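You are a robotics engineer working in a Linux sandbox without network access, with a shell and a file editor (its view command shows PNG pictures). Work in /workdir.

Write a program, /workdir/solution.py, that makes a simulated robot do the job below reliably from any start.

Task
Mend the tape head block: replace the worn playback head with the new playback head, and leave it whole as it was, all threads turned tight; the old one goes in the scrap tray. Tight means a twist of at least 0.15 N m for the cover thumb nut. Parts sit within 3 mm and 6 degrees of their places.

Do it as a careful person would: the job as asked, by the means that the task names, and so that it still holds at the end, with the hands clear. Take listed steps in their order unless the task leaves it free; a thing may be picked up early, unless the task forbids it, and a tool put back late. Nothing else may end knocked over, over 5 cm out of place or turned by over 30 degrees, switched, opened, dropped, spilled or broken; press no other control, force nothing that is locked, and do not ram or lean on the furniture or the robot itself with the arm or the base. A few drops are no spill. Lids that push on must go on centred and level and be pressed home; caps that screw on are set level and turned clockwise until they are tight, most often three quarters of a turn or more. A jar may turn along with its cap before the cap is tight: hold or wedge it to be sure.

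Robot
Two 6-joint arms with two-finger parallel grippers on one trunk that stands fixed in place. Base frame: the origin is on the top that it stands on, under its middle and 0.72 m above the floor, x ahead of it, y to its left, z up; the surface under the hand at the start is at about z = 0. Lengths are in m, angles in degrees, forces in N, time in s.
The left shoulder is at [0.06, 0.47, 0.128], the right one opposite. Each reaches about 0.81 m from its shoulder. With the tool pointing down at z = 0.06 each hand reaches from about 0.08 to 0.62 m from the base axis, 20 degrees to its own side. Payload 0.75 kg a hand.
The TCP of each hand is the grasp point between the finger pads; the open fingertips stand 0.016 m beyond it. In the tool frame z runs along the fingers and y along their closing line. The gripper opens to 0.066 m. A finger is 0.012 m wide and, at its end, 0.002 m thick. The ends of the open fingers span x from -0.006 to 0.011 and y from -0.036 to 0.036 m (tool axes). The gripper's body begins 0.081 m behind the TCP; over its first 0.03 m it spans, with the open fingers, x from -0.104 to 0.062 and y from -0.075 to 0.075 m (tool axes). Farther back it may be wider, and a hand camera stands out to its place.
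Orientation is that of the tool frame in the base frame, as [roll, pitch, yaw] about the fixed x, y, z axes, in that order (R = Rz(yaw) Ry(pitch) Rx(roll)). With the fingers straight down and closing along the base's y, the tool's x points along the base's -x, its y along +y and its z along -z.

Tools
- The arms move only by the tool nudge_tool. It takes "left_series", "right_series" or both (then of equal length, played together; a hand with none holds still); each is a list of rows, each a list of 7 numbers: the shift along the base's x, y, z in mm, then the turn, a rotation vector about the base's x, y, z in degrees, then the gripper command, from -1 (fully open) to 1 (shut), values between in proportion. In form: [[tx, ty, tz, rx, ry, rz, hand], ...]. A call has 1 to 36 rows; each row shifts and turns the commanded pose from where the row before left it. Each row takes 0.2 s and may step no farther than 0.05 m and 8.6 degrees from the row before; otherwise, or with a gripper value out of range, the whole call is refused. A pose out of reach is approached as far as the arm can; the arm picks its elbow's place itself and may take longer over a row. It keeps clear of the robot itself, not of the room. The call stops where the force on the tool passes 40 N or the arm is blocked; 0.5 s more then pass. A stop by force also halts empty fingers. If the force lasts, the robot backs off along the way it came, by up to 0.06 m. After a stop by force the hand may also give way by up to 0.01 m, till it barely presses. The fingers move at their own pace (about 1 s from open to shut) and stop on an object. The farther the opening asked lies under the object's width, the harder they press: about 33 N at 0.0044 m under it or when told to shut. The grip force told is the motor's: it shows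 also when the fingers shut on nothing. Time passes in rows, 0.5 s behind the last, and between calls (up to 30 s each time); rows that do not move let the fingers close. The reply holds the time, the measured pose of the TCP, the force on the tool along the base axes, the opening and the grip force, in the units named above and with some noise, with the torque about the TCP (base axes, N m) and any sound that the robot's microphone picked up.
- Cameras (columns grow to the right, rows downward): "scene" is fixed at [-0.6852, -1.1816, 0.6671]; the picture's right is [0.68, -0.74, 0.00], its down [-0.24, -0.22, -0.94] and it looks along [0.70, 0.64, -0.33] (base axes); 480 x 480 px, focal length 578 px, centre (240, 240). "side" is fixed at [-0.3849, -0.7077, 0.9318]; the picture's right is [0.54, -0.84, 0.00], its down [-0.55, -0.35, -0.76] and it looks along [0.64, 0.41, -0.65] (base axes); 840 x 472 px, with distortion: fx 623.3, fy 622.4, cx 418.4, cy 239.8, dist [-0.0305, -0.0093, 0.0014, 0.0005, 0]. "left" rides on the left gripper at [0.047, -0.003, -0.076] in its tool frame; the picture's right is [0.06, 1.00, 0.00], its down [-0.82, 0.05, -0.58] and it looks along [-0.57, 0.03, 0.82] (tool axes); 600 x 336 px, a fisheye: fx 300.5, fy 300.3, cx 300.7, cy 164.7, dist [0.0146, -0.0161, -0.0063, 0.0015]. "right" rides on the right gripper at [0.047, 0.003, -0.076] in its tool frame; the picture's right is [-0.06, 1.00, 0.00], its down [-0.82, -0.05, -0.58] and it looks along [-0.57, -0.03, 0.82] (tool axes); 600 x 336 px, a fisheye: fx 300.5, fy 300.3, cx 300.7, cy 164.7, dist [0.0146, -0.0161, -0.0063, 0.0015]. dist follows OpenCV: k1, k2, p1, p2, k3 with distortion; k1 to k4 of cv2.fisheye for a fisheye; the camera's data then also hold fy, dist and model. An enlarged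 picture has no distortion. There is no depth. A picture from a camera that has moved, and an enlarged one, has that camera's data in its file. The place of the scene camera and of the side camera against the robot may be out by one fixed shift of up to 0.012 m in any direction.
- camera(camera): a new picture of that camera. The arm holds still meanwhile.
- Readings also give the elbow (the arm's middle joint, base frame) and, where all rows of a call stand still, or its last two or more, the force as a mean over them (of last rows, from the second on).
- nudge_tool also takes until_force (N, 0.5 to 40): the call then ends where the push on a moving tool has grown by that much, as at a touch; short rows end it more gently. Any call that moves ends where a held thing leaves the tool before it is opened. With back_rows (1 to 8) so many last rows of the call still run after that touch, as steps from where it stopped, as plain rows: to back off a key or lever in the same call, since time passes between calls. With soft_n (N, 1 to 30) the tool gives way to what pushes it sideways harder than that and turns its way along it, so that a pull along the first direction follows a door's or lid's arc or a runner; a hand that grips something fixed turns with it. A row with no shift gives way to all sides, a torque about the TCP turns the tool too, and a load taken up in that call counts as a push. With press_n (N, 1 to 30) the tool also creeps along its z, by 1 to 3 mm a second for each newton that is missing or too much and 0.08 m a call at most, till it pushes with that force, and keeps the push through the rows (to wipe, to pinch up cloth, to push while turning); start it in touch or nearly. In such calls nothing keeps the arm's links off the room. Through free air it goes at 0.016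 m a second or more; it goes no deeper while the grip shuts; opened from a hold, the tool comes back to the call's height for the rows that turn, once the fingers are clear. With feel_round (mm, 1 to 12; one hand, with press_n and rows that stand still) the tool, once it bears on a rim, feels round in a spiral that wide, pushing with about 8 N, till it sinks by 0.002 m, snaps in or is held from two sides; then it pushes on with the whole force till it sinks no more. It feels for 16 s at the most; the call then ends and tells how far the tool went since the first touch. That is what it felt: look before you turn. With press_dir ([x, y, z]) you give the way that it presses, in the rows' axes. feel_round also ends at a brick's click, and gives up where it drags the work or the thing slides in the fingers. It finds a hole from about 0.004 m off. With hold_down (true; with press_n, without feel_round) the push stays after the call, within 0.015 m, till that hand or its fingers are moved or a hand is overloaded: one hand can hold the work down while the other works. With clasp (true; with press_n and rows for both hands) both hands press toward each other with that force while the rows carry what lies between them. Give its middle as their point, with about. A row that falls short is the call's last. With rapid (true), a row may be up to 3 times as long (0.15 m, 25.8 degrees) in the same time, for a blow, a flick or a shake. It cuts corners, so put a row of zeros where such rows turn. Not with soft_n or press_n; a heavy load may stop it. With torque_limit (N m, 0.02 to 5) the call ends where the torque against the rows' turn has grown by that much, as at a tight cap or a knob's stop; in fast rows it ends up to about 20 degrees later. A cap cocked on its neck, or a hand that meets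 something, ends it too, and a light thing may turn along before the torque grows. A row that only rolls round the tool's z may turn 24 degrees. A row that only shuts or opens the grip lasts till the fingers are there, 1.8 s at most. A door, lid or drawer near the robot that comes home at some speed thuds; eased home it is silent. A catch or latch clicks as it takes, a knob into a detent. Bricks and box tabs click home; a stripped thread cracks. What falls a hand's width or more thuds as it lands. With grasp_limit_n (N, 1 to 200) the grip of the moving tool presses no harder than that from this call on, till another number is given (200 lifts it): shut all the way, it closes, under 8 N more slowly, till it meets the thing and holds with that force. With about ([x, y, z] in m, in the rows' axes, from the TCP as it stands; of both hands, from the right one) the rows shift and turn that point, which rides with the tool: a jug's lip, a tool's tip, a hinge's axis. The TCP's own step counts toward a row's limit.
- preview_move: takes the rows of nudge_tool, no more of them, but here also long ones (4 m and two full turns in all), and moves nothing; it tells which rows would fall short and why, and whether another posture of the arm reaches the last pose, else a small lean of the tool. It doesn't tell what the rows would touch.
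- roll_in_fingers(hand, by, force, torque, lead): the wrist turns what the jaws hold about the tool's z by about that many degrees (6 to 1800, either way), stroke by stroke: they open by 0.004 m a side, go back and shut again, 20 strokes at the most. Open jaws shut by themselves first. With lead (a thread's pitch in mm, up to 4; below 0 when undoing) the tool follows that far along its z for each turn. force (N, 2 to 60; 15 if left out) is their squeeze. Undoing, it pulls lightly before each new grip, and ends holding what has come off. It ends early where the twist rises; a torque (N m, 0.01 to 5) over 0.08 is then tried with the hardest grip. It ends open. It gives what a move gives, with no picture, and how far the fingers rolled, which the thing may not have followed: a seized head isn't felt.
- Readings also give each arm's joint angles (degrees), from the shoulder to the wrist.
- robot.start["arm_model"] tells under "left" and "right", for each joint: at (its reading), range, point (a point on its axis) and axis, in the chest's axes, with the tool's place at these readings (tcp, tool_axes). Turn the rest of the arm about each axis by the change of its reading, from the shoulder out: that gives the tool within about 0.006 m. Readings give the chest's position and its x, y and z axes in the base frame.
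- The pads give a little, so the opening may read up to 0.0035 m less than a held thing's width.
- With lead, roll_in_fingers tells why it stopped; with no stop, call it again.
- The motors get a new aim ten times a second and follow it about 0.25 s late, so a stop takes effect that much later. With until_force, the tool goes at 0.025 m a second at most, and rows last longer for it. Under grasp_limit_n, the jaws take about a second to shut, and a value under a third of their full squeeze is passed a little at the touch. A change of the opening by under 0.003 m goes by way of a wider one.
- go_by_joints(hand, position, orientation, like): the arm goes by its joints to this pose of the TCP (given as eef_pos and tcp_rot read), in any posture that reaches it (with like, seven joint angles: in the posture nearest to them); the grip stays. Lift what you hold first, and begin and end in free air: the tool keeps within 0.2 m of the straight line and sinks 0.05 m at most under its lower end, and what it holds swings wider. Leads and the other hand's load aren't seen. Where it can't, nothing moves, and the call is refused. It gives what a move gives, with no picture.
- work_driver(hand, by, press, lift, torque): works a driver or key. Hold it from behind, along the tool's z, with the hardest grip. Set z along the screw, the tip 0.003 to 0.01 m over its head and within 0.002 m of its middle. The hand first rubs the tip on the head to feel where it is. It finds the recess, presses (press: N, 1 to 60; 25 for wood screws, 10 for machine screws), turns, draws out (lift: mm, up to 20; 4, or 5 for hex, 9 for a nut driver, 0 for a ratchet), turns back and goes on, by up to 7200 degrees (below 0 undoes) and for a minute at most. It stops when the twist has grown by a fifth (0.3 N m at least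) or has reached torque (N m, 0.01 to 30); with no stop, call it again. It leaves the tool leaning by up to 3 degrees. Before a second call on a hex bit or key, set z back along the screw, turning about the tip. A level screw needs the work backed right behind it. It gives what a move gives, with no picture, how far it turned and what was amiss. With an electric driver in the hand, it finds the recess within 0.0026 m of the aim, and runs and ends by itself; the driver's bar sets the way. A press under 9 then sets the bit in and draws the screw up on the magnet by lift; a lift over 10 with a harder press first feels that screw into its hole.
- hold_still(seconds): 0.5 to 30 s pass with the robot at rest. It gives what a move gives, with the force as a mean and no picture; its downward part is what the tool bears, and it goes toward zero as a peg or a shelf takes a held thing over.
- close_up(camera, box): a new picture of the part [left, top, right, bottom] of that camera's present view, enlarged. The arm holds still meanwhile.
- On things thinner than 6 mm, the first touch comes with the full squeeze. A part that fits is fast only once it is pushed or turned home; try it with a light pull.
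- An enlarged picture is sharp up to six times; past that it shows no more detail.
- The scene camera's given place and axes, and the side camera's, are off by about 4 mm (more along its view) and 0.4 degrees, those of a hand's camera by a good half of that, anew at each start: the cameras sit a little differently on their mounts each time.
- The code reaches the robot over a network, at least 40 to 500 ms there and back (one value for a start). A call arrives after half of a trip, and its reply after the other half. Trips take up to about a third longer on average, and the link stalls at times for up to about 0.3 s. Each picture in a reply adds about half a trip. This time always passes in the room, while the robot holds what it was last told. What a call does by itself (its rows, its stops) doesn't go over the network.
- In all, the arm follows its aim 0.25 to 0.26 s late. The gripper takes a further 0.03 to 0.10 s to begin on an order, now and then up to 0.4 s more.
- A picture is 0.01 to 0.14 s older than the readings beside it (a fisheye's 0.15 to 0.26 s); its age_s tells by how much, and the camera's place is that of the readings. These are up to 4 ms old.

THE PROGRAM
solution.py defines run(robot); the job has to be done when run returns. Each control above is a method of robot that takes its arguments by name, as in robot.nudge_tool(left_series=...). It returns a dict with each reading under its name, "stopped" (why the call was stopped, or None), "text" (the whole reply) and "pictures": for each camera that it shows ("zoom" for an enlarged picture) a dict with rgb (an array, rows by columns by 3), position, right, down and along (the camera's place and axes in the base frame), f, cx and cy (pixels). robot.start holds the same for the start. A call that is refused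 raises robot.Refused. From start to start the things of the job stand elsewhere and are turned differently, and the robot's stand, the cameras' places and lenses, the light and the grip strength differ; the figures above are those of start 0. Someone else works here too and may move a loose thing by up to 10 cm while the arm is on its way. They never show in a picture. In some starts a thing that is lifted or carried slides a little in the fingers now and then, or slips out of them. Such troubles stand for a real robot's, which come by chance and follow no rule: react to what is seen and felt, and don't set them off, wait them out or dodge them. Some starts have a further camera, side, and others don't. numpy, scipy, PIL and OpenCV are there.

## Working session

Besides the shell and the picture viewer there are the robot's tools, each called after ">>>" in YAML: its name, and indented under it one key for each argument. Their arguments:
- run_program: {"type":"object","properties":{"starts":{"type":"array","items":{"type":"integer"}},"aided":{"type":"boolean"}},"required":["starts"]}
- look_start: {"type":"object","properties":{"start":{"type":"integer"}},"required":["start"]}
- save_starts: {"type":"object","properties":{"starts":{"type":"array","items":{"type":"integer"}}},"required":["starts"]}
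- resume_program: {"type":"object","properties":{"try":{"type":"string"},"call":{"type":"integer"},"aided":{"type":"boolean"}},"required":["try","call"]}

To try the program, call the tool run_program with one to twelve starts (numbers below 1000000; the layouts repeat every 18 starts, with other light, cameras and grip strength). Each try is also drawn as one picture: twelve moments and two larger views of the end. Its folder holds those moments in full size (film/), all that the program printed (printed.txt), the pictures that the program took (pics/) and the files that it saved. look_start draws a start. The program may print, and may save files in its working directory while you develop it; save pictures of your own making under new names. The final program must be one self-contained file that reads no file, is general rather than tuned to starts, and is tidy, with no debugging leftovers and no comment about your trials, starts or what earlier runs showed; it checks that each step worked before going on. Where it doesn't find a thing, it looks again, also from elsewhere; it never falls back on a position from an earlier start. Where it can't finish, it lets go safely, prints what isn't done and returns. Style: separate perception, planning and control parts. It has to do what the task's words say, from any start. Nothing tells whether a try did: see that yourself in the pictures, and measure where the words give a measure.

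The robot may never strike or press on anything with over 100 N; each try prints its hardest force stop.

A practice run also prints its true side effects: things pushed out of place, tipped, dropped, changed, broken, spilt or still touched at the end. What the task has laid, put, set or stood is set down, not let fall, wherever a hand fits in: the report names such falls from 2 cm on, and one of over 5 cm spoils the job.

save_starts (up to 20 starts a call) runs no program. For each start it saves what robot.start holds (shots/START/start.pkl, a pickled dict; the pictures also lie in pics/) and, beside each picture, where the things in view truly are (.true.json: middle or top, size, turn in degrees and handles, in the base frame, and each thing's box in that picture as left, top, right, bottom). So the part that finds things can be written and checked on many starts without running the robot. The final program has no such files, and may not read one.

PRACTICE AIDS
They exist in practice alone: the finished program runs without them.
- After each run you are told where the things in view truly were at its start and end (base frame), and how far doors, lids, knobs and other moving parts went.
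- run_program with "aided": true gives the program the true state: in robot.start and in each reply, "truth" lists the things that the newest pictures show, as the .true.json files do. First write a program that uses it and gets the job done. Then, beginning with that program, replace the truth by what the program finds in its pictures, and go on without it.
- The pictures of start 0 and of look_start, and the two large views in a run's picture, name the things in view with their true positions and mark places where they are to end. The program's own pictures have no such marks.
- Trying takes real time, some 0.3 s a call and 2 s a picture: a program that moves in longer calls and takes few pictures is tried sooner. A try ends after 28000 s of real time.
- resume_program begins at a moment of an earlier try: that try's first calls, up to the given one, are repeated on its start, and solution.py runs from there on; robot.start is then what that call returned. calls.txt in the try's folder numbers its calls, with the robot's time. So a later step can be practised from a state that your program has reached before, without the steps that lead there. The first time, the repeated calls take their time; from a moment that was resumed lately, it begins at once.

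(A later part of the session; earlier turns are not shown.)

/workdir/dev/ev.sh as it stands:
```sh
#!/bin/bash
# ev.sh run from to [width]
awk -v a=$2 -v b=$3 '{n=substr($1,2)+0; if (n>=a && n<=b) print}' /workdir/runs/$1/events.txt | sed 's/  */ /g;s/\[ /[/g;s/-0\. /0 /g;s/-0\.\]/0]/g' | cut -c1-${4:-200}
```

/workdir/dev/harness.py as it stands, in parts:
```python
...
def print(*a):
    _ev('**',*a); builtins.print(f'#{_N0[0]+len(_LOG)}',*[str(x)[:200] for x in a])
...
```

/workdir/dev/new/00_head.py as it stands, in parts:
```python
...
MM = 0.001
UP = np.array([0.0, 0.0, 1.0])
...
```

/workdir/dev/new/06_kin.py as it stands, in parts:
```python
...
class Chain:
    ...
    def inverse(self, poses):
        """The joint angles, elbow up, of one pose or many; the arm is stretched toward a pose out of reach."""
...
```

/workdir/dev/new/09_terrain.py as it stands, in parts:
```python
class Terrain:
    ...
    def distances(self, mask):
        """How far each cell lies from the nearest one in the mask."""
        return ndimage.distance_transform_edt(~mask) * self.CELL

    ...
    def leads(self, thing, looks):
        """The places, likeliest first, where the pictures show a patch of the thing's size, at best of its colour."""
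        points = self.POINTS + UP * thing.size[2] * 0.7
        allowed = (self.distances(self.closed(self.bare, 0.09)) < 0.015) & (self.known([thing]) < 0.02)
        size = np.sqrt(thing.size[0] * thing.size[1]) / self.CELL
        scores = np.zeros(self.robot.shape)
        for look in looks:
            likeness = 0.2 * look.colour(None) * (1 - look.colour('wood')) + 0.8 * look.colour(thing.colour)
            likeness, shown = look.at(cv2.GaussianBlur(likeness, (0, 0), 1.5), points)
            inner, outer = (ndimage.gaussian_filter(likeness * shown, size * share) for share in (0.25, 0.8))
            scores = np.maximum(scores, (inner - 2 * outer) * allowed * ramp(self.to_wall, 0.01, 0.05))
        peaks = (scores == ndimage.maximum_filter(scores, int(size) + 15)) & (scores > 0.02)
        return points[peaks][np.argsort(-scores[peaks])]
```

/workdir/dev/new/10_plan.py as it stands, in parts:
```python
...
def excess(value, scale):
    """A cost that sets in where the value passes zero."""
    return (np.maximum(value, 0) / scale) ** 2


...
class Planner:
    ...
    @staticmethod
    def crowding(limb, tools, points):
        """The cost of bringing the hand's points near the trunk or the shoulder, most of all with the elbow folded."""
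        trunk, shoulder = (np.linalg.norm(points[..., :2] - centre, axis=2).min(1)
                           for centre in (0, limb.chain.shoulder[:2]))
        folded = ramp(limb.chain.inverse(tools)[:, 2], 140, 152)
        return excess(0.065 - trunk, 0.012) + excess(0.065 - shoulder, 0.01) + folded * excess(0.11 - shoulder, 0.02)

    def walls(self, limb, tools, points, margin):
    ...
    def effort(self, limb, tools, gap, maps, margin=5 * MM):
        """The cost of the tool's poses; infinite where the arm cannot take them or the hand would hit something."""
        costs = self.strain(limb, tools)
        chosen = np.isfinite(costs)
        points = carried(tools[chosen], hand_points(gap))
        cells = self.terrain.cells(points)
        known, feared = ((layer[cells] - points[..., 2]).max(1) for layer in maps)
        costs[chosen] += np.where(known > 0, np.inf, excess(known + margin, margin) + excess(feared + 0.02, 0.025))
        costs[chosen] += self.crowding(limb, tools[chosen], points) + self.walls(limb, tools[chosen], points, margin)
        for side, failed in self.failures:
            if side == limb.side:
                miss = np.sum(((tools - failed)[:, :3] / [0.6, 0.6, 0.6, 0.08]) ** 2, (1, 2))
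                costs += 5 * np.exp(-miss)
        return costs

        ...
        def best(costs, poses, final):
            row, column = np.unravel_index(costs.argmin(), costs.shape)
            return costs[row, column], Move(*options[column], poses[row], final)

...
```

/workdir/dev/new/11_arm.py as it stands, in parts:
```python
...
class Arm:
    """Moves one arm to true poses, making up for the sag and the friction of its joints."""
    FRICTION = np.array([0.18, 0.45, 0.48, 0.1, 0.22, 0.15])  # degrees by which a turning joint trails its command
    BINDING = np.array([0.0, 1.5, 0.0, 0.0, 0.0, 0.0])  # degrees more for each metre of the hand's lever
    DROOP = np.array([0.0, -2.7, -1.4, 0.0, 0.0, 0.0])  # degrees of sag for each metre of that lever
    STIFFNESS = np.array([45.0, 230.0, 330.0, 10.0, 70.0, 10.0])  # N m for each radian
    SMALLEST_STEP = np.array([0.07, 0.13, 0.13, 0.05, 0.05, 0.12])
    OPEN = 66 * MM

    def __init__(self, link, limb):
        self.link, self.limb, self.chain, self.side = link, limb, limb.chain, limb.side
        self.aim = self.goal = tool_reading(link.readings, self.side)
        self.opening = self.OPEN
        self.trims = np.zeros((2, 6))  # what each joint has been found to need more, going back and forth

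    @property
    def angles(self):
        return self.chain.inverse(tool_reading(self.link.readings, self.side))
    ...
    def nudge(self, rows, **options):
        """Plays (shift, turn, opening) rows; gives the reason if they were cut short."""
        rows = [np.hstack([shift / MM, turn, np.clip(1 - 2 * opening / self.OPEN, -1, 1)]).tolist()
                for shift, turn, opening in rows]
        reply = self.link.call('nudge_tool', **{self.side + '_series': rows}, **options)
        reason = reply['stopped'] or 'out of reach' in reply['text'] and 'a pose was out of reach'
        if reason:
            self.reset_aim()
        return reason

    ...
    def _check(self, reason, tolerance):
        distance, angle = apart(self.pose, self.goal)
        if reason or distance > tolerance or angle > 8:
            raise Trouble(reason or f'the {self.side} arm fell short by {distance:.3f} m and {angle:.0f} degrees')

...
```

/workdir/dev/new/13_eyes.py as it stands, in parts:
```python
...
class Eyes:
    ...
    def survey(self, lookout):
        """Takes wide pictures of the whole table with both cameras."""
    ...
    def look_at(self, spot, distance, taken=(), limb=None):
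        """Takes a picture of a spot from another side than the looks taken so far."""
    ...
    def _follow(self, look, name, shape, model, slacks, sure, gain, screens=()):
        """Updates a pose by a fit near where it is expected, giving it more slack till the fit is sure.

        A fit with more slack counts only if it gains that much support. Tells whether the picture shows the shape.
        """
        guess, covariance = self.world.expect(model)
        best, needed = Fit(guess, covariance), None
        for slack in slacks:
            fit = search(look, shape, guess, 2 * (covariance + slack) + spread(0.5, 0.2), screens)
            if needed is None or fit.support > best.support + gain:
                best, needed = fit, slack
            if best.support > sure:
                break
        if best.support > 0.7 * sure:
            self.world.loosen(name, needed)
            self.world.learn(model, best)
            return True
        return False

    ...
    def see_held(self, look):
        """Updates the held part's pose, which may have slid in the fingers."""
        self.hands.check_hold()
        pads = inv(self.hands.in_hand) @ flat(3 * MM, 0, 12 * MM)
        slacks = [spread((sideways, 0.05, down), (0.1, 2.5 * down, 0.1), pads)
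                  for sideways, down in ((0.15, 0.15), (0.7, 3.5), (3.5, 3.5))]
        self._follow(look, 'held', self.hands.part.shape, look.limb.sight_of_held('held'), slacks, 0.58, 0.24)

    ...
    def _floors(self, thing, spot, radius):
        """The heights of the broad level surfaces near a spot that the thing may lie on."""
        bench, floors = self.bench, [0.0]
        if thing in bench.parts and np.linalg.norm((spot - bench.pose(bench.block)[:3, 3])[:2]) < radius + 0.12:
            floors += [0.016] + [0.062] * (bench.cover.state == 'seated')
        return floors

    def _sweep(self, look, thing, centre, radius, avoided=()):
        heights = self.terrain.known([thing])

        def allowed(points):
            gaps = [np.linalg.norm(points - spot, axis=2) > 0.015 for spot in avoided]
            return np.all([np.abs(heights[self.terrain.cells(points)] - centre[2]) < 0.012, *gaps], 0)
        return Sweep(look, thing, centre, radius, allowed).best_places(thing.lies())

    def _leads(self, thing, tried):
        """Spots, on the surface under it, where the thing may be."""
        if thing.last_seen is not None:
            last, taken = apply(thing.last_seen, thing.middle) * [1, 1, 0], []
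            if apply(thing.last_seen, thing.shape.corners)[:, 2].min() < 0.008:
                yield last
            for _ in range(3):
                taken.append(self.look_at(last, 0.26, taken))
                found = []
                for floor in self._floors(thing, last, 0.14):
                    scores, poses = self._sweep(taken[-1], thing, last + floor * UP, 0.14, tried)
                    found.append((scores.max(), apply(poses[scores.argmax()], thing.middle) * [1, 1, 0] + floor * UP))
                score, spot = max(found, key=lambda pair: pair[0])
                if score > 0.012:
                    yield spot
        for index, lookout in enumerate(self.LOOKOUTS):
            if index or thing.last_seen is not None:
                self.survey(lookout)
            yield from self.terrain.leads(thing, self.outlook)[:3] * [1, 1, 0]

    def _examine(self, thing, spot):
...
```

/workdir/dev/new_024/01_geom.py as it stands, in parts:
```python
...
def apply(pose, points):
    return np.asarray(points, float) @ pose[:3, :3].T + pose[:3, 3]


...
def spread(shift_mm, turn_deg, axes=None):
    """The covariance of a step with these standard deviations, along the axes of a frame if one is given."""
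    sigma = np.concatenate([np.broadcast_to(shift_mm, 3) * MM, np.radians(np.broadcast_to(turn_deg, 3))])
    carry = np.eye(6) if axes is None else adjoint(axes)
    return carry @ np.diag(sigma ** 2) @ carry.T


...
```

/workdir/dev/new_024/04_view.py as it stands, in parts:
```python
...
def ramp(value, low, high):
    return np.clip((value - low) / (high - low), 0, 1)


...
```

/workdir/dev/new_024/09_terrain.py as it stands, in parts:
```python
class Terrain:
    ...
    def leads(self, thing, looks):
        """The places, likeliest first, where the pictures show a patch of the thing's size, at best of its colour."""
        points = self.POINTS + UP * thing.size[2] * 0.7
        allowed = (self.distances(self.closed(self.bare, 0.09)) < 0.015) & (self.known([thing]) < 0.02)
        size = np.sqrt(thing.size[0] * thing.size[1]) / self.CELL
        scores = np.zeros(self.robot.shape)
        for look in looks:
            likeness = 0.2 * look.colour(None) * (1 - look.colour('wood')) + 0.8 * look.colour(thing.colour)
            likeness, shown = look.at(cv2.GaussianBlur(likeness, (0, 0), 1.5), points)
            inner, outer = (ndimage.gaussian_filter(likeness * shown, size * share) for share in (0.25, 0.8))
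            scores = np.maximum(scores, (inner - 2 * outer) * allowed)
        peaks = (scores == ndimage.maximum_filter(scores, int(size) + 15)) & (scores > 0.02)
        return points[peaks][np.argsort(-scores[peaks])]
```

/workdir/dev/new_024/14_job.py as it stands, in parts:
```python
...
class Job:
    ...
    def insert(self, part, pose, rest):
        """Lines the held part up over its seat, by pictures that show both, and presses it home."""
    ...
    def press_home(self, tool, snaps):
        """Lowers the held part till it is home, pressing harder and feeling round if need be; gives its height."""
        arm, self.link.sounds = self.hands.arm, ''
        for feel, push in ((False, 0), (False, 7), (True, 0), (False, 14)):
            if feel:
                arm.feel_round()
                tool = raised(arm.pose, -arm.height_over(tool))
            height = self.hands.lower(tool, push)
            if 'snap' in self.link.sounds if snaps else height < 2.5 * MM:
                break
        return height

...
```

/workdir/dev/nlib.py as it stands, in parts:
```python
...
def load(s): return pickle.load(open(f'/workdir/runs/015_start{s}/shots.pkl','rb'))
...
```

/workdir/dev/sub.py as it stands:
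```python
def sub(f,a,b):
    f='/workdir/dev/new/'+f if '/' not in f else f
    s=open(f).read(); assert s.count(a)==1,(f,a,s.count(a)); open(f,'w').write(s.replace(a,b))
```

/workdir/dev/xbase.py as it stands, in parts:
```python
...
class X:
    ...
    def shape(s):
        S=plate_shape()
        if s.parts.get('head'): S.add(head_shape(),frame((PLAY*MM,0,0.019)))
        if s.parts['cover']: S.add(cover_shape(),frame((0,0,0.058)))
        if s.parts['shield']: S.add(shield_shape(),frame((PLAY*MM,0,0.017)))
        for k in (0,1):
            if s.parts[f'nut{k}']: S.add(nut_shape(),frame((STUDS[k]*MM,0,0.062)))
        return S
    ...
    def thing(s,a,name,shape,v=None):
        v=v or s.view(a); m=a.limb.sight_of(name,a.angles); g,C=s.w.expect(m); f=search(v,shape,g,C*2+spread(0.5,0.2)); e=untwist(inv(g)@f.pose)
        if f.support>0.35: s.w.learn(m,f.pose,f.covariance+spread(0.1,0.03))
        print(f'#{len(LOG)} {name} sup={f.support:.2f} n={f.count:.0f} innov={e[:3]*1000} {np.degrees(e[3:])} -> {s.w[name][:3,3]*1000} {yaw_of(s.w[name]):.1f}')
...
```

```bash
cd /workdir; cat > /tmp/e.py <<'E'
import sys; sys.path.insert(0,'/workdir/dev')
from sub import sub
sub('09_terrain.py','''        size = np.sqrt(''','''        allowed = allowed * (self.distances(self.robot > 0) > 0.055)
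        if thing is not self.bench.block:
            allowed = allowed * ramp(self.to_wall, 0.01, 0.05)
        size = np.sqrt(''')
sub('09_terrain.py',''' * allowed * ramp(self.to_wall, 0.01, 0.05))''',''' * allowed)''')
sub('10_plan.py','''    def crowding(limb, tools, points):
        """The cost of bringing the hand's points near the trunk or the shoulder, most of all with the elbow folded."""
        trunk, shoulder = (np.linalg.norm(points[..., :2] - centre, axis=2).min(1)
                           for centre in (0, limb.chain.shoulder[:2]))
        folded = ramp(limb.chain.inverse(tools)[:, 2], 140, 152)
        return excess(0.065 - trunk, 0.012) + excess(0.065 - shoulder, 0.01) + folded * excess(0.11 - shoulder, 0.02)
''','''    def crowding(limb, points):
        """The cost of bringing the hand's points near the trunk or the shoulder."""
        trunk, shoulder = (np.linalg.norm(points[..., :2] - centre, axis=2).min(1)
                           for centre in (0, limb.chain.shoulder[:2]))
        return excess(0.065 - trunk, 0.012) + excess(0.125 - shoulder, 0.016)
''')
sub('10_plan.py','self.crowding(limb, tools[chosen], points)','self.crowding(limb, points)')
sub('11_arm.py','''    OPEN = 66 * MM
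''','''    OPEN = 66 * MM
    OUT_OF_REACH = 'a pose was out of reach'
''')
sub('11_arm.py','''and 'a pose was out of reach'
''','''and self.OUT_OF_REACH
''')
sub('11_arm.py','''        if reason or distance > tolerance or angle > 8:''','''        if reason not in (None, self.OUT_OF_REACH) or distance > tolerance or angle > 8:''')
sub('13_eyes.py','''            if needed is None or fit.support > best.support + gain:''','''            if needed is None or fit.support * min(1, fit.length / (best.length + 1)) > best.support + gain:''')
sub('13_eyes.py','''        slacks = [spread((sideways, 0.05, down), (0.1, 2.5 * down, 0.1), pads)
                  for sideways, down in ((0.15, 0.15), (0.7, 3.5), (3.5, 3.5))]
''','''        slacks = [spread((sideways, 0.05, down), (0.1, tilt, 0.1), pads)
                  for sideways, down, tilt in ((0.15, 0.15, 0.4), (0.7, 4, 1), (3.5, 3.5, 6))]
''')
sub('13_eyes.py','''            last, taken = apply(thing.last_seen, thing.middle) * [1, 1, 0], []
            if apply(thing.last_seen, thing.shape.corners)[:, 2].min() < 0.008:
                yield last
            for _ in range(3):
                taken.append(self.look_at(last, 0.26, taken))
                found = []
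                for floor in self._floors(thing, last, 0.14):
                    scores, poses = self._sweep(taken[-1], thing, last + floor * UP, 0.14, tried)
                    found.append((scores.max(), apply(poses[scores.argmax()], thing.middle) * [1, 1, 0] + floor * UP))
                score, spot = max(found, key=lambda pair: pair[0])
                if score > 0.012:
                    yield spot
        for index, lookout in enumerate(self.LOOKOUTS):
            if index or thing.last_seen is not None:
                self.survey(lookout)
            yield from self.terrain.leads(thing, self.outlook)[:3] * [1, 1, 0]
''','''            last = apply(thing.last_seen, thing.middle) * [1, 1, 0]
            if apply(thing.last_seen, thing.shape.corners)[:, 2].min() < 0.008:
                yield last
            yield from self._leads_round(thing, last, tried, 3)
        for index, lookout in enumerate(self.LOOKOUTS):
            if index or thing.last_seen is not None:
                self.survey(lookout)
            for rank, spot in enumerate(self.terrain.leads(thing, self.outlook)[:3] * [1, 1, 0]):
                yield spot
                if rank == 0:
                    yield from self._leads_round(thing, spot, tried, 2)

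    def _leads_round(self, thing, centre, tried, count):
        """The likeliest spot round a centre, in each of so many looks."""
        taken = []
        with suppress(OutOfSight):
            for _ in range(count):
                taken.append(self.look_at(centre, 0.26, taken))
                found = []
                for floor in self._floors(thing, centre, 0.14):
                    scores, poses = self._sweep(taken[-1], thing, centre + floor * UP, 0.14, tried)
                    found.append((scores.max(), apply(poses[scores.argmax()], thing.middle) * [1, 1, 0] + floor * UP))
                score, spot = max(found, key=lambda pair: pair[0])
                if score > 0.012:
                    yield spot
''')
sub('14_job.py','''            if 'snap' in self.link.sounds if snaps else height < 2.5 * MM:''','''            if (push and 'snap' in self.link.sounds) if snaps else height < 2.5 * MM:''')
E
python /tmp/e.py; dev/build.sh dev; awk 'length>120' dev/new/*.py
```

```text
2238 lines
```

>>> run_program:
  starts: [14,15,2,4,5,6,12,35]
  aided: true

```text
start 14: the program ran to its end; ended at 1157 s after 459 calls; force stops 0; side effects: none; picture: runs/028_start14/film.png
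truly, at the start (base frame, m): head block plate middle [0.118, -0.163, 0.037], turned -86.0 degrees; tape guide middle [0.071, -0.087, 0.032], turned -86.0 degrees; tape guide middle [0.083, -0.246, 0.032], turned -86.0 degrees; hum shield middle [0.122, -0.211, 0.037], turned -86.0 degrees; head cover middle [0.118, -0.163, 0.067], turned -86.0 degrees; erase head middle [0.115, -0.116, 0.035], turned -86.0 degrees; record head middle [0.118, -0.163, 0.035], turned -86.0 degrees; playback head middle [0.311, -0.268, 0.016], turned 69.0 degrees; cover thumb nut middle [0.112, -0.076, 0.069], turned -86.0 degrees; cover thumb nut middle [0.125, -0.251, 0.069], turned -86.0 degrees; scrap top [0.293, 0.001, 0.004], turned 97.0 degrees; spare head board middle [0.231, -0.36, 0.009], turned -112.0 degrees; head block leaflet middle [0.499, -0.578, 0.133], turned -88.0 degrees; scrap tray middle [0.293, 0.001, 0.011], turned 97.0 degrees
truly, at the end (base frame, m): head block plate middle [0.118, -0.163, 0.037], turned -86.0 degrees; tape guide middle [0.071, -0.087, 0.032], turned -86.0 degrees; tape guide middle [0.083, -0.246, 0.032], turned -86.0 degrees; hum shield middle [0.122, -0.211, 0.037], turned -86.0 degrees; head cover middle [0.118, -0.163, 0.067], turned -86.0 degrees; erase head middle [0.115, -0.116, 0.035], turned -86.0 degrees; record head middle [0.118, -0.163, 0.035], turned -86.0 degrees; playback head middle [0.122, -0.211, 0.035], turned -86.0 degrees; cover thumb nut middle [0.112, -0.076, 0.069], turned -57.0 degrees; cover thumb nut middle [0.125, -0.251, 0.069], turned -1.0 degrees; worn playback head middle [0.293, 0.001, 0.02], turned -23.0 degrees; scrap top [0.293, 0.002, 0.004], turned 97.0 degrees; spare head board middle [0.231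, -0.36, 0.009], turned -112.0 degrees; head block leaflet middle [0.499, -0.578, 0.133], turned -88.0 degrees
#387 The first nut is tight: 0.27 N m.
#458 The second nut is tight: 0.31 N m.
#458 The head block is mended.

start 15: the program ran to its end; ended at 1201 s after 500 calls; force stops 0; side effects: none; picture: runs/028_start15/film.png
truly, at the start (base frame, m): head block plate middle [0.193, -0.057, 0.037], turned -106.0 degrees; tape guide middle [0.176, 0.031, 0.032], turned -106.0 degrees; tape guide middle [0.131, -0.123, 0.032], turned -106.0 degrees; hum shield middle [0.18, -0.103, 0.037], turned -106.0 degrees; head cover middle [0.193, -0.057, 0.067], turned -106.0 degrees; erase head middle [0.206, -0.011, 0.035], turned -106.0 degrees; record head middle [0.193, -0.057, 0.035], turned -106.0 degrees; playback head middle [0.36, -0.146, 0.016], turned 159.0 degrees; cover thumb nut middle [0.218, 0.027, 0.069], turned -106.0 degrees; cover thumb nut middle [0.168, -0.142, 0.069], turned -106.0 degrees; worn playback head middle [0.18, -0.103, 0.035], turned -106.0 degrees; scrap top [0.212, 0.181, 0.004], turned -92.0 degrees; scrap tray middle [0.212, 0.181, 0.011], turned -92.0 degrees; spare head board middle [0.248, -0.261, 0.009], turned -116.0 degrees; head block leaflet middle [0.476, -0.407, 0.133], turned -81.0 degrees
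truly, at the end (base frame, m): head block plate middle [0.193, -0.057, 0.037], turned -106.0 degrees; tape guide middle [0.176, 0.031, 0.032], turned -106.0 degrees; tape guide middle [0.131, -0.123, 0.032], turned -106.0 degrees; hum shield middle [0.18, -0.103, 0.037], turned -106.0 degrees; head cover middle [0.194, -0.057, 0.067], turned -106.0 degrees; erase head middle [0.207, -0.011, 0.035], turned -106.0 degrees; record head middle [0.193, -0.057, 0.035], turned -106.0 degrees; playback head middle [0.18, -0.103, 0.035], turned -106.0 degrees; cover thumb nut middle [0.218, 0.027, 0.069], turned -145.0 degrees; cover thumb nut middle [0.168, -0.142, 0.069], turned -23.0 degrees; worn playback head middle [0.213, 0.178, 0.02], turned -151.0 degrees; scrap top [0.212, 0.18, 0.004], turned -92.0 degrees; head block leaflet middle [0.476, -0.407, 0.133], turned -81.0 degrees; spare head board middle [0.248, -0.261, 0.009], turned -116.0 degrees; scrap tray middle [0.212, 0.18, 0.011], turned -92.0 degrees
truly, parts that move: brown carton left bottom flap turns from 90 (shut) to 0 (open) degrees: 0 at the start, 0 to 0 on the way, 0 at the end; brown carton back bottom flap turns from 90 (shut) to 0 (open) degrees: 0 at the start, 0 to 0 on the way, 0 at the end; brown carton front bottom flap turns from 90 (shut) to 0 (open) degrees: 0 at the start, 0 to 0 on the way, 0 at the end; brown carton right bottom flap turns from 90 (shut) to 0 (open) degrees: -0 at the start, -0 to -0 on the way, -0 at the end
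#167 Could not take off the cover yet: stopped in row 9 (right hand): the held thing left the tool; the commanded pose is now the measured one.
#422 The first nut is tight: 0.31 N m.
#499 The second nut is tight: 0.35 N m.
#499 The head block is mended.

start 2: the program ran to its end; ended at 1171 s after 512 calls; force stops 0; side effects: none; picture: runs/028_start2/film.png
truly, at the start (base frame, m): head block plate middle [0.186, -0.109, 0.037], turned -74.0 degrees; tape guide middle [0.124, -0.044, 0.032], turned -74.0 degrees; tape guide middle [0.169, -0.198, 0.032], turned -74.0 degrees; hum shield middle [0.199, -0.156, 0.037], turned -74.0 degrees; head cover middle [0.186, -0.109, 0.067], turned -74.0 degrees; erase head middle [0.172, -0.063, 0.035], turned -74.0 degrees; record head middle [0.186, -0.109, 0.035], turned -74.0 degrees; playback head middle [0.099, -0.257, 0.016], turned -84.0 degrees; cover thumb nut middle [0.161, -0.025, 0.069], turned -74.0 degrees; cover thumb nut middle [0.21, -0.194, 0.069], turned -74.0 degrees; worn playback head middle [0.199, -0.156, 0.035], turned -74.0 degrees; scrap top [0.204, 0.129, 0.004], turned -76.0 degrees; spare head board middle [0.197, -0.322, 0.009], turned -83.0 degrees; head block leaflet middle [0.455, -0.522, 0.133], turned -110.0 degrees; scrap tray middle [0.204, 0.129, 0.011], turned -76.0 degrees
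truly, at the end (base frame, m): head block plate middle [0.185, -0.11, 0.037], turned -73.0 degrees; tape guide middle [0.123, -0.045, 0.032], turned -73.0 degrees; tape guide middle [0.169, -0.198, 0.032], turned -73.0 degrees; hum shield middle [0.198, -0.156, 0.037], turned -74.0 degrees; head cover middle [0.185, -0.11, 0.067], turned -73.0 degrees; erase head middle [0.171, -0.064, 0.035], turned -73.0 degrees; record head middle [0.185, -0.11, 0.035], turned -73.0 degrees; playback head middle [0.199, -0.156, 0.035], turned -74.0 degrees; cover thumb nut middle [0.16, -0.026, 0.069], turned -42.0 degrees; cover thumb nut middle [0.21, -0.195, 0.069], turned -5.0 degrees; worn playback head middle [0.204, 0.13, 0.02], turned -16.0 degrees; scrap top [0.204, 0.129, 0.004], turned -76.0 degrees; head block leaflet middle [0.455, -0.522, 0.133], turned -110.0 degrees; spare head board middle [0.197, -0.322, 0.009], turned -83.0 degrees
truly, parts that move: brown carton back bottom flap turns from 90 (shut) to 0 (open) degrees: 0 at the start, 0 to 0 on the way, 0 at the end; brown carton left bottom flap turns from 90 (shut) to 0 (open) degrees: 0 at the start, 0 to 0 on the way, 0 at the end; brown carton front bottom flap turns from 90 (shut) to 0 (open) degrees: 0 at the start, 0 to 0 on the way, 0 at the end
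#430 The first nut is tight: 0.32 N m.
#511 The second nut is tight: 0.28 N m.
#511 The head block is mended.

start 4: the program ran to its end; ended at 1200 s after 485 calls; force stops 0; side effects: none; picture: runs/028_start4/film.png
truly, at the start (base frame, m): head block plate middle [0.248, -0.1, 0.037], turned -102.0 degrees; tape guide middle [0.224, -0.013, 0.032], turned -102.0 degrees; tape guide middle [0.191, -0.17, 0.032], turned -102.0 degrees; hum shield middle [0.238, -0.147, 0.037], turned -102.0 degrees; head cover middle [0.248, -0.1, 0.067], turned -102.0 degrees; erase head middle [0.258, -0.053, 0.035], turned -102.0 degrees; record head middle [0.248, -0.1, 0.035], turned -102.0 degrees; playback head middle [0.371, -0.088, 0.016], turned 86.0 degrees; cover thumb nut middle [0.266, -0.013, 0.069], turned -102.0 degrees; cover thumb nut middle [0.23, -0.186, 0.069], turned -102.0 degrees; worn playback head middle [0.238, -0.147, 0.035], turned -102.0 degrees; scrap top [0.266, 0.114, 0.004], turned -85.0 degrees; scrap tray middle [0.266, 0.114, 0.011], turned -85.0 degrees; head block leaflet middle [0.559, -0.466, 0.133], turned -104.0 degrees; spare head board middle [0.344, -0.298, 0.009], turned -85.0 degrees
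truly, at the end (base frame, m): head block plate middle [0.248, -0.101, 0.037], turned -102.0 degrees; tape guide middle [0.223, -0.014, 0.032], turned -102.0 degrees; tape guide middle [0.191, -0.171, 0.032], turned -102.0 degrees; hum shield middle [0.238, -0.147, 0.037], turned -102.0 degrees; head cover middle [0.247, -0.1, 0.067], turned -102.0 degrees; erase head middle [0.257, -0.054, 0.035], turned -102.0 degrees; record head middle [0.248, -0.101, 0.035], turned -102.0 degrees; playback head middle [0.238, -0.148, 0.035], turned -102.0 degrees; cover thumb nut middle [0.265, -0.014, 0.069], turned -116.0 degrees; cover thumb nut middle [0.23, -0.187, 0.069], turned -34.0 degrees; worn playback head middle [0.266, 0.113, 0.02], turned -145.0 degrees; scrap top [0.266, 0.114, 0.004], turned -85.0 degrees; spare head board middle [0.344, -0.298, 0.009], turned -85.0 degrees; head block leaflet middle [0.559, -0.466, 0.133], turned -104.0 degrees
truly, parts that move: brown carton left bottom flap turns from 90 (shut) to 0 (open) degrees: 0 at the start, 0 to 0 on the way, 0 at the end; brown carton front bottom flap turns from 90 (shut) to 0 (open) degrees: 0 at the start, 0 to 0 on the way, 0 at the end; brown carton back bottom flap turns from 90 (shut) to 0 (open) degrees: 0 at the start, 0 to 0 on the way, 0 at the end
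#418 The first nut is tight: 0.26 N m.
#484 The second nut is tight: 0.29 N m.
#484 The head block is mended.

start 5: the program ran to its end; ended at 1164 s after 431 calls; force stops 0; side effects: none; picture: runs/028_start5/film.png
truly, at the start (base frame, m): head block plate middle [0.202, -0.034, 0.037], turned -46.0 degrees; tape guide middle [0.117, -0.005, 0.032], turned -46.0 degrees; tape guide middle [0.228, -0.12, 0.032], turned -46.0 degrees; hum shield middle [0.235, -0.068, 0.037], turned -46.0 degrees; head cover middle [0.202, -0.034, 0.067], turned -46.0 degrees; erase head middle [0.168, 0.001, 0.035], turned -46.0 degrees; record head middle [0.202, -0.034, 0.035], turned -46.0 degrees; playback head middle [0.38, -0.121, 0.016], turned -77.0 degrees; cover thumb nut middle [0.141, 0.03, 0.069], turned -46.0 degrees; cover thumb nut middle [0.263, -0.097, 0.069], turned -46.0 degrees; worn playback head middle [0.235, -0.068, 0.035], turned -46.0 degrees; scrap top [0.256, 0.179, 0.004], turned -105.0 degrees; scrap tray middle [0.256, 0.179, 0.011], turned -105.0 degrees; spare head board middle [0.343, -0.279, 0.009], turned -64.0 degrees
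truly, at the end (base frame, m): head block plate middle [0.202, -0.034, 0.037], turned -46.0 degrees; tape guide middle [0.117, -0.004, 0.032], turned -46.0 degrees; tape guide middle [0.227, -0.12, 0.032], turned -46.0 degrees; hum shield middle [0.235, -0.068, 0.037], turned -46.0 degrees; head cover middle [0.201, -0.034, 0.067], turned -47.0 degrees; erase head middle [0.168, 0.001, 0.035], turned -46.0 degrees; record head middle [0.202, -0.034, 0.035], turned -46.0 degrees; playback head middle [0.235, -0.069, 0.035], turned -46.0 degrees; cover thumb nut middle [0.141, 0.03, 0.069], turned 22.0 degrees; cover thumb nut middle [0.262, -0.098, 0.069], turned -62.0 degrees; worn playback head middle [0.256, 0.178, 0.02], turned -135.0 degrees; scrap top [0.257, 0.179, 0.004], turned -105.0 degrees; head block leaflet middle [0.541, -0.497, 0.133], turned -91.0 degrees; spare head board middle [0.343, -0.279, 0.009], turned -64.0 degrees; scrap tray middle [0.257, 0.179, 0.011], turned -105.0 degrees
#368 The first nut is tight: 0.27 N m.
#430 The second nut is tight: 0.27 N m.
#430 The head block is mended.

start 6: the program ran to its end; ended at 1267 s after 540 calls; force stops 0; side effects: none; picture: runs/028_start6/film.png
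truly, at the start (base frame, m): head block plate middle [0.169, -0.035, 0.037], turned -123.0 degrees; tape guide middle [0.178, 0.055, 0.032], turned -123.0 degrees; tape guide middle [0.091, -0.08, 0.032], turned -123.0 degrees; hum shield middle [0.143, -0.075, 0.037], turned -123.0 degrees; head cover middle [0.169, -0.035, 0.067], turned -123.0 degrees; erase head middle [0.195, 0.005, 0.035], turned -123.0 degrees; record head middle [0.169, -0.035, 0.035], turned -123.0 degrees; playback head middle [0.306, -0.018, 0.016], turned -18.0 degrees; cover thumb nut middle [0.217, 0.039, 0.069], turned -123.0 degrees; cover thumb nut middle [0.121, -0.109, 0.069], turned -123.0 degrees; worn playback head middle [0.143, -0.075, 0.035], turned -123.0 degrees; scrap top [0.215, 0.17, 0.004], turned -94.0 degrees; spare head board middle [0.275, -0.266, 0.009], turned -84.0 degrees; scrap tray middle [0.215, 0.17, 0.011], turned -94.0 degrees; head block leaflet middle [0.512, -0.402, 0.133], turned -105.0 degrees
truly, at the end (base frame, m): head block plate middle [0.169, -0.035, 0.037], turned -123.0 degrees; tape guide middle [0.178, 0.055, 0.032], turned -123.0 degrees; tape guide middle [0.091, -0.08, 0.032], turned -123.0 degrees; hum shield middle [0.143, -0.075, 0.037], turned -123.0 degrees; head cover middle [0.169, -0.036, 0.067], turned -123.0 degrees; erase head middle [0.195, 0.005, 0.035], turned -123.0 degrees; record head middle [0.169, -0.035, 0.035], turned -123.0 degrees; playback head middle [0.143, -0.075, 0.035], turned -123.0 degrees; cover thumb nut middle [0.217, 0.039, 0.069], turned -108.0 degrees; cover thumb nut middle [0.121, -0.109, 0.069], turned -110.0 degrees; worn playback head middle [0.216, 0.17, 0.02], turned -154.0 degrees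; scrap top [0.215, 0.17, 0.004], turned -94.0 degrees; head block leaflet middle [0.512, -0.402, 0.133], turned -105.0 degrees; spare head board middle [0.275, -0.266, 0.009], turned -84.0 degrees; scrap tray middle [0.215, 0.17, 0.011], turned -94.0 degrees
#248 Could not fit the hum shield yet: the hum shield is not where it was.
#475 The first nut is tight: 0.29 N m.
#539 The second nut is tight: 0.29 N m.
#539 The head block is mended.

start 12: the program ran to its end; ended at 1157 s after 495 calls; force stops 0; side effects: none; picture: runs/028_start12/film.png
truly, at the start (base frame, m): head block plate middle [0.217, -0.097, 0.037], turned -138.0 degrees; tape guide middle [0.248, -0.012, 0.032], turned -138.0 degrees; tape guide middle [0.13, -0.12, 0.032], turned -138.0 degrees; hum shield middle [0.181, -0.129, 0.037], turned -138.0 degrees; head cover middle [0.217, -0.097, 0.067], turned -138.0 degrees; erase head middle [0.252, -0.064, 0.035], turned -138.0 degrees; record head middle [0.217, -0.097, 0.035], turned -138.0 degrees; playback head middle [0.351, -0.269, 0.016], turned -101.0 degrees; cover thumb nut middle [0.282, -0.037, 0.069], turned -138.0 degrees; cover thumb nut middle [0.152, -0.156, 0.069], turned -138.0 degrees; worn playback head middle [0.181, -0.129, 0.035], turned -138.0 degrees; scrap top [0.217, 0.114, 0.004], turned -102.0 degrees; scrap tray middle [0.217, 0.114, 0.011], turned -102.0 degrees; head block leaflet middle [0.56, -0.548, 0.133], turned -88.0 degrees; spare head board middle [0.209, -0.286, 0.009], turned -73.0 degrees
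truly, at the end (base frame, m): head block plate middle [0.217, -0.098, 0.037], turned -138.0 degrees; tape guide middle [0.249, -0.014, 0.032], turned -138.0 degrees; tape guide middle [0.13, -0.12, 0.032], turned -138.0 degrees; hum shield middle [0.181, -0.129, 0.037], turned -138.0 degrees; head cover middle [0.217, -0.097, 0.067], turned -138.0 degrees; erase head middle [0.253, -0.066, 0.035], turned -138.0 degrees; record head middle [0.217, -0.098, 0.035], turned -138.0 degrees; playback head middle [0.181, -0.129, 0.035], turned -138.0 degrees; cover thumb nut middle [0.283, -0.039, 0.069], turned -135.0 degrees; cover thumb nut middle [0.151, -0.156, 0.069], turned -140.0 degrees; worn playback head middle [0.201, 0.099, 0.02], turned -42.0 degrees; scrap top [0.217, 0.114, 0.004], turned -102.0 degrees; spare head board middle [0.209, -0.286, 0.009], turned -73.0 degrees; head block leaflet middle [0.56, -0.548, 0.133], turned -88.0 degrees
truly, parts that move: brown carton back bottom flap turns from 90 (shut) to 0 (open) degrees: 0 at the start, 0 to 0 on the way, 0 at the end; brown carton left bottom flap turns from 90 (shut) to 0 (open) degrees: 0 at the start, 0 to 0 on the way, 0 at the end; brown carton front bottom flap turns from 90 (shut) to 0 (open) degrees: 0 at the start, 0 to 0 on the way, 0 at the end
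#420 The first nut is tight: 0.30 N m.
#494 The second nut is tight: 0.27 N m.
#494 The head block is mended.

start 35: the program ran to its end; ended at 1173 s after 432 calls; force stops 0; side effects: none; picture: runs/028_start35/film.png
truly, at the start (base frame, m): head block plate middle [0.304, 0.001, 0.037], turned -26.0 degrees; tape guide middle [0.214, -0.001, 0.032], turned -26.0 degrees; tape guide middle [0.357, -0.072, 0.032], turned -26.0 degrees; hum shield middle [0.347, -0.021, 0.037], turned -26.0 degrees; head cover middle [0.304, 0.001, 0.067], turned -26.0 degrees; erase head middle [0.261, 0.022, 0.035], turned -26.0 degrees; record head middle [0.304, 0.001, 0.035], turned -26.0 degrees; playback head middle [0.344, 0.34, 0.016], turned -23.0 degrees; cover thumb nut middle [0.225, 0.04, 0.069], turned -26.0 degrees; cover thumb nut middle [0.382, -0.039, 0.069], turned -26.0 degrees; worn playback head middle [0.347, -0.021, 0.035], turned -26.0 degrees; scrap top [0.132, 0.147, 0.004], turned 124.0 degrees; spare head board middle [0.437, 0.279, 0.009], turned 45.0 degrees; scrap tray middle [0.132, 0.147, 0.011], turned 124.0 degrees
truly, at the end (base frame, m): head block plate middle [0.304, 0.0, 0.037], turned -26.0 degrees; tape guide middle [0.214, -0.001, 0.032], turned -26.0 degrees; tape guide middle [0.357, -0.072, 0.032], turned -26.0 degrees; hum shield middle [0.347, -0.021, 0.037], turned -26.0 degrees; head cover middle [0.304, 0.001, 0.067], turned -26.0 degrees; erase head middle [0.261, 0.022, 0.035], turned -26.0 degrees; record head middle [0.304, 0.0, 0.035], turned -26.0 degrees; playback head middle [0.347, -0.021, 0.035], turned -26.0 degrees; cover thumb nut middle [0.225, 0.04, 0.069], turned -11.0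 degrees; cover thumb nut middle [0.382, -0.039, 0.069], turned 41.0 degrees; worn playback head middle [0.132, 0.146, 0.02], turned -176.0 degrees; scrap top [0.132, 0.147, 0.004], turned 124.0 degrees; head block leaflet middle [0.441, 0.607, 0.133], turned 36.0 degrees; spare head board middle [0.437, 0.279, 0.009], turned 45.0 degrees
#366 The first nut is tight: 0.30 N m.
#431 The second nut is tight: 0.29 N m.
#431 The head block is mended.
```

```bash
cd /workdir; cat > dev/sumrun.py <<'E'
import sys,re,glob,pickle,collections,numpy as np
for run in sorted(sum((glob.glob(f'/workdir/runs/{a}_*') for a in sys.argv[1:]),[])):
    ev=open(run+'/events.txt').read(); L=pickle.load(open(run+'/log.pkl','rb'))
    snd=collections.Counter(re.findall(r'heard: ([^\']*)',ev))
    F=sorted(((round(float(np.linalg.norm(r[s+'_contact_force']))),i+1) for i,(n,k,r) in enumerate(L) if 'time' in r for s in ('left','right')),reverse=True)[:2]
    feel=re.findall(r'#(\d+) t\d+ +feel',ev); halts=len(re.findall(r' halt ',ev))//2; miss=len(re.findall(r'examine.*\] False',ev))
    seat=[(m[0][:9],[float(x) for x in m[1].split()]) for m in re.findall(r'seating (\w+ ?\w*) .*\[([^\]]*)\]\n',ev)][2:]
    worst=max(((round(float(np.linalg.norm(v[:3])),1),n) for n,v in seat),default=None)
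    oor=len(re.findall('out of reach, app',ev))
    print(run.split('/')[-1],dict(snd),'F',F,'feel',feel,'halts',halts,'falselead',miss,'oor',oor,'seat',worst,re.findall(r'cpu(\d+)\n',ev)[-1])
E
python dev/sumrun.py 027 028
```

```text
027_start10 {'pop': 1, 'snap': 1} F [(10, 354), (10, 347)] feel [] halts 2 falselead 7 oor 3 seat (6.5, 'first nut') 164
027_start11 {'pop': 1, 'snap': 1} F [(13, 515), (11, 516)] feel [] halts 2 falselead 0 oor 1 seat (6.4, 'first nut') 151
027_start14 {} F [(11, 517), (9, 498)] feel [] halts 0 falselead 72 oor 0 seat None 304
027_start15 {} F [(11, 321), (10, 457)] feel [] halts 0 falselead 64 oor 0 seat None 257
027_start16 {'pop': 1, 'snap': 1} F [(12, 322), (12, 321)] feel [] halts 2 falselead 7 oor 0 seat (6.4, 'second nu') 169
027_start17 {'pop': 1, 'snap': 1} F [(18, 264), (17, 266)] feel [] halts 0 falselead 5 oor 0 seat (6.3, 'first nut') 112
027_start7 {'pop': 1, 'snap': 1} F [(17, 167), (15, 202)] feel [] halts 0 falselead 0 oor 0 seat (6.8, 'first nut') 114
027_start8 {'pop': 1, 'snap': 1} F [(13, 223), (12, 240)] feel [] halts 3 falselead 0 oor 0 seat (6.4, 'second nu') 151
028_start12 {'pop': 1, 'snap': 1} F [(16, 218), (13, 286)] feel ['322'] halts 0 falselead 0 oor 0 seat (6.1, 'second nu') 113
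028_start14 {'pop': 1, 'snap': 1} F [(15, 151), (14, 311)] feel [] halts 0 falselead 0 oor 0 seat (6.5, 'second nu') 107
028_start15 {'thud': 1, 'pop': 1, 'snap': 1} F [(12, 280), (11, 451)] feel [] halts 1 falselead 0 oor 0 seat (6.4, 'second nu') 96
028_start2 {'pop': 1, 'snap': 1} F [(11, 58), (10, 191)] feel [] halts 1 falselead 0 oor 0 seat (6.7, 'second nu') 98
028_start35 {'pop': 1, 'snap': 1} F [(16, 227), (16, 225)] feel [] halts 0 falselead 0 oor 0 seat (6.3, 'second nu') 93
028_start4 {'pop': 1, 'snap': 1} F [(17, 173), (13, 439)] feel [] halts 1 falselead 0 oor 0 seat (6.5, 'second nu') 114
028_start5 {'pop': 1, 'snap': 1} F [(17, 156), (13, 191)] feel [] halts 0 falselead 0 oor 0 seat (6.5, 'first nut') 126
028_start6 {'pop': 1, 'snap': 1} F [(14, 183), (13, 239)] feel ['386'] halts 2 falselead 1 oor 0 seat (6.8, 'second nu') 169
```

View /workdir/runs/028_start15/film.png

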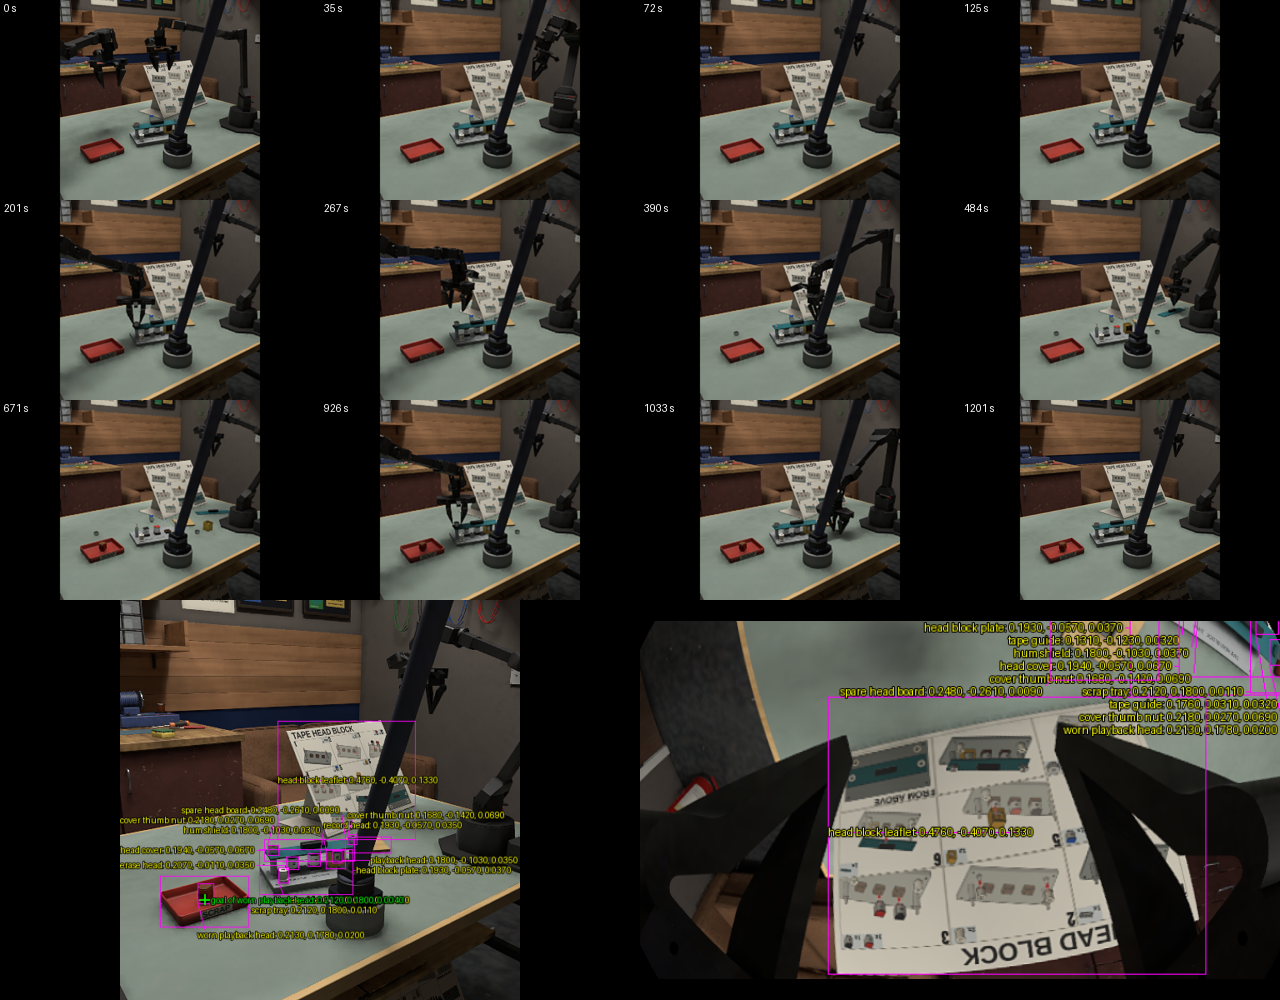

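```bash
cd /workdir; for r in 027_start16 027_start17; do grep -E "examine" runs/$r/events.txt | sed 's/  */ /g;s/\[ /[/g' | cut -c1-110; done; dev/ev.sh 028_start12 305 326 220 | grep -v swing; dev/ev.sh 028_start6 372 390 220 | grep -v swing
```

```text
#22 t40 examine head block [316. 236. 0.] False 0.16/292[0.3 2.8 5. ][3.9 -0.4 3. ] False cpu3
#25 t51 examine head block [144. -240. 0.] False 0.23/335[-0.2 2.2 -0.2][2.7 0.6 1.3] False cpu2
#28 t61 examine head block [348. 752. 0.] False 0.22/525[0. 5.8 0.7][3.8 0.1 -0.2] False cpu2
#47 t102 examine head block [552. -564. 0.] False 0.34/279 0.25/357 0.30/247 0.24/415 0.34/279 0.24/255 0.21/4
#50 t115 examine head block [836. 72. 0.] False 0.21/528[-0.3 2.4 1.5][3.5 0.1 0.4] False cpu3
#52 t120 examine head block [664. 472. 0.] False 0.27/526[1.4 2.1 2.4][1.9 -0. -2.4] False cpu2
#68 t150 examine head block [836. 52. 0.] False 0.20/538[0.4 -0.5 0.4][1.3 -1.1 1.6] False cpu3
#76 t178 examine head block [252. -112. 0.] True [258. 18.7 0. ] yaw-86 up1.00 cpu10
#92 t230 examine scrap tray [304. 212. 0.] True [308.5 206. 0.1] yaw-85 up1.00 cpu5
#99 t261 examine new head [356. -192. 0.] True [324.3 -196.3 11.2] yaw94 up0.01 cpu6
#277 t752 examine worn head [310. 203.8 0. ] True [309.5 203. 5.3] yaw-145 up1.00 cpu6
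#303 t825 examine new head [374.4 -296.7 0. ] True [373.1 -312. 11. ] yaw179 up0.00 cpu6
#331 t893 examine new head [336.5 -295.8 0. ] True [336.7 -294.8 0.2] yaw-30 up1.00 cpu5
#22 t39 examine head block [132. 148. 0.] False 0.24/209[0.4 -1.3 6.9][2.2 -3.8 -2.9] False cpu4
#25 t50 examine head block [332. -276. 0.] False 0.02/107[-0.1 0.4 0.1][0.2 0.1 0. ] False cpu3
#28 t60 examine head block [68. 564. 0.] False 0.29/587[-1.7 2.3 -13. ][7.2 2.9 4.2] False cpu3
#44 t91 examine head block [720. 468. 0.] False 0.16/410[1.1 -2.6 -2. ][-1.1 0.7 -0.2] False cpu3
#46 t98 examine head block [100. 172. 0.] False 0.27/431[-6.3 0.2 0.2][0.8 6.7 -0.4] False cpu3
#53 t120 examine head block [276. 92. 0.] True [306.8 1.9 0. ] yaw-27 up1.00 cpu10
#69 t170 examine scrap tray [124. 164. 0.] True [133.8 148.9 0. ] yaw-57 up1.00 cpu4
#75 t189 examine new head [352. 344. 0.] True [348.6 339.4 -0.2] yaw-22 up1.00 cpu6
#242 t626 examine worn head [135.1 147. 0. ] True [135.8 146.5 0.7] yaw-176 up1.00 cpu6
#306 t721 see held r True 0.80/111[0 0. -0.2][0. 0.1 0 ] [3. 0 23.] yaw0 up-1.00
#306 t721 see head block r True 0.87/80[0. 0.1 -0.3][0. 0 0] [210.4 -98.3 0.2] yaw-138 up1.00
#308 t723 see held r True 0.80/112[-0.1 0. -0.1][0. 0. 0] [2.9 0 23.1] yaw0 up-1.00
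#308 t723 see head block r True 0.82/78[0. -0.3 0. ][0 0 0] [210.2 -98.2 0.2] yaw-138 up1.00
#315 t735 settle 7 [0.1 0.1 -0.3] [0 -0.1 0.1]
#318 t740 descend 0 0.1,-0.1,18.7 -2.0,1.1,16.9 -2.3,0.4,16.7 F [4, 0, 5]
#320 t742 descend 7 -2.9,-0.2,16.7 -3.0,-0.0,16.7 F [0, 1]
#321 t742 ! [] stopped in row 3 (right hand): it sank and bears again, or is held from two sides; the commanded pose is now the measured one
#322 t752 feel ['the right tool went since the first touch: [-0.0032, -0.0025, -0.0162]']
#324 t754 descend 0 -0.0,0.0,0.7 -0.2,0.1,0.5 F [10, 12]
#379 t874 settle 8 [-0.3 -0.1 -0.8] [-0.1 -0.1 0.1]
#382 t878 descend 0 0.4,0.1,18.2 -0.7,0.4,16.3 -0.9,0.4,16.2 F [6, 6, 7]
#384 t880 descend 7 -0.8,0.5,16.2 -1.1,0.5,16.2 F [3, 5]
#385 t880 ! [] stopped in row 3 (right hand): it sank and bears again, or is held from two sides; the commanded pose is now the measured one
#386 t886 feel ['the right tool went since the first touch: [-0.0006, -0.0034, -0.016]']
#388 t888 descend 0 -0.0,0.0,0.7 -0.4,0.4,0.5 F [8, 1]
```

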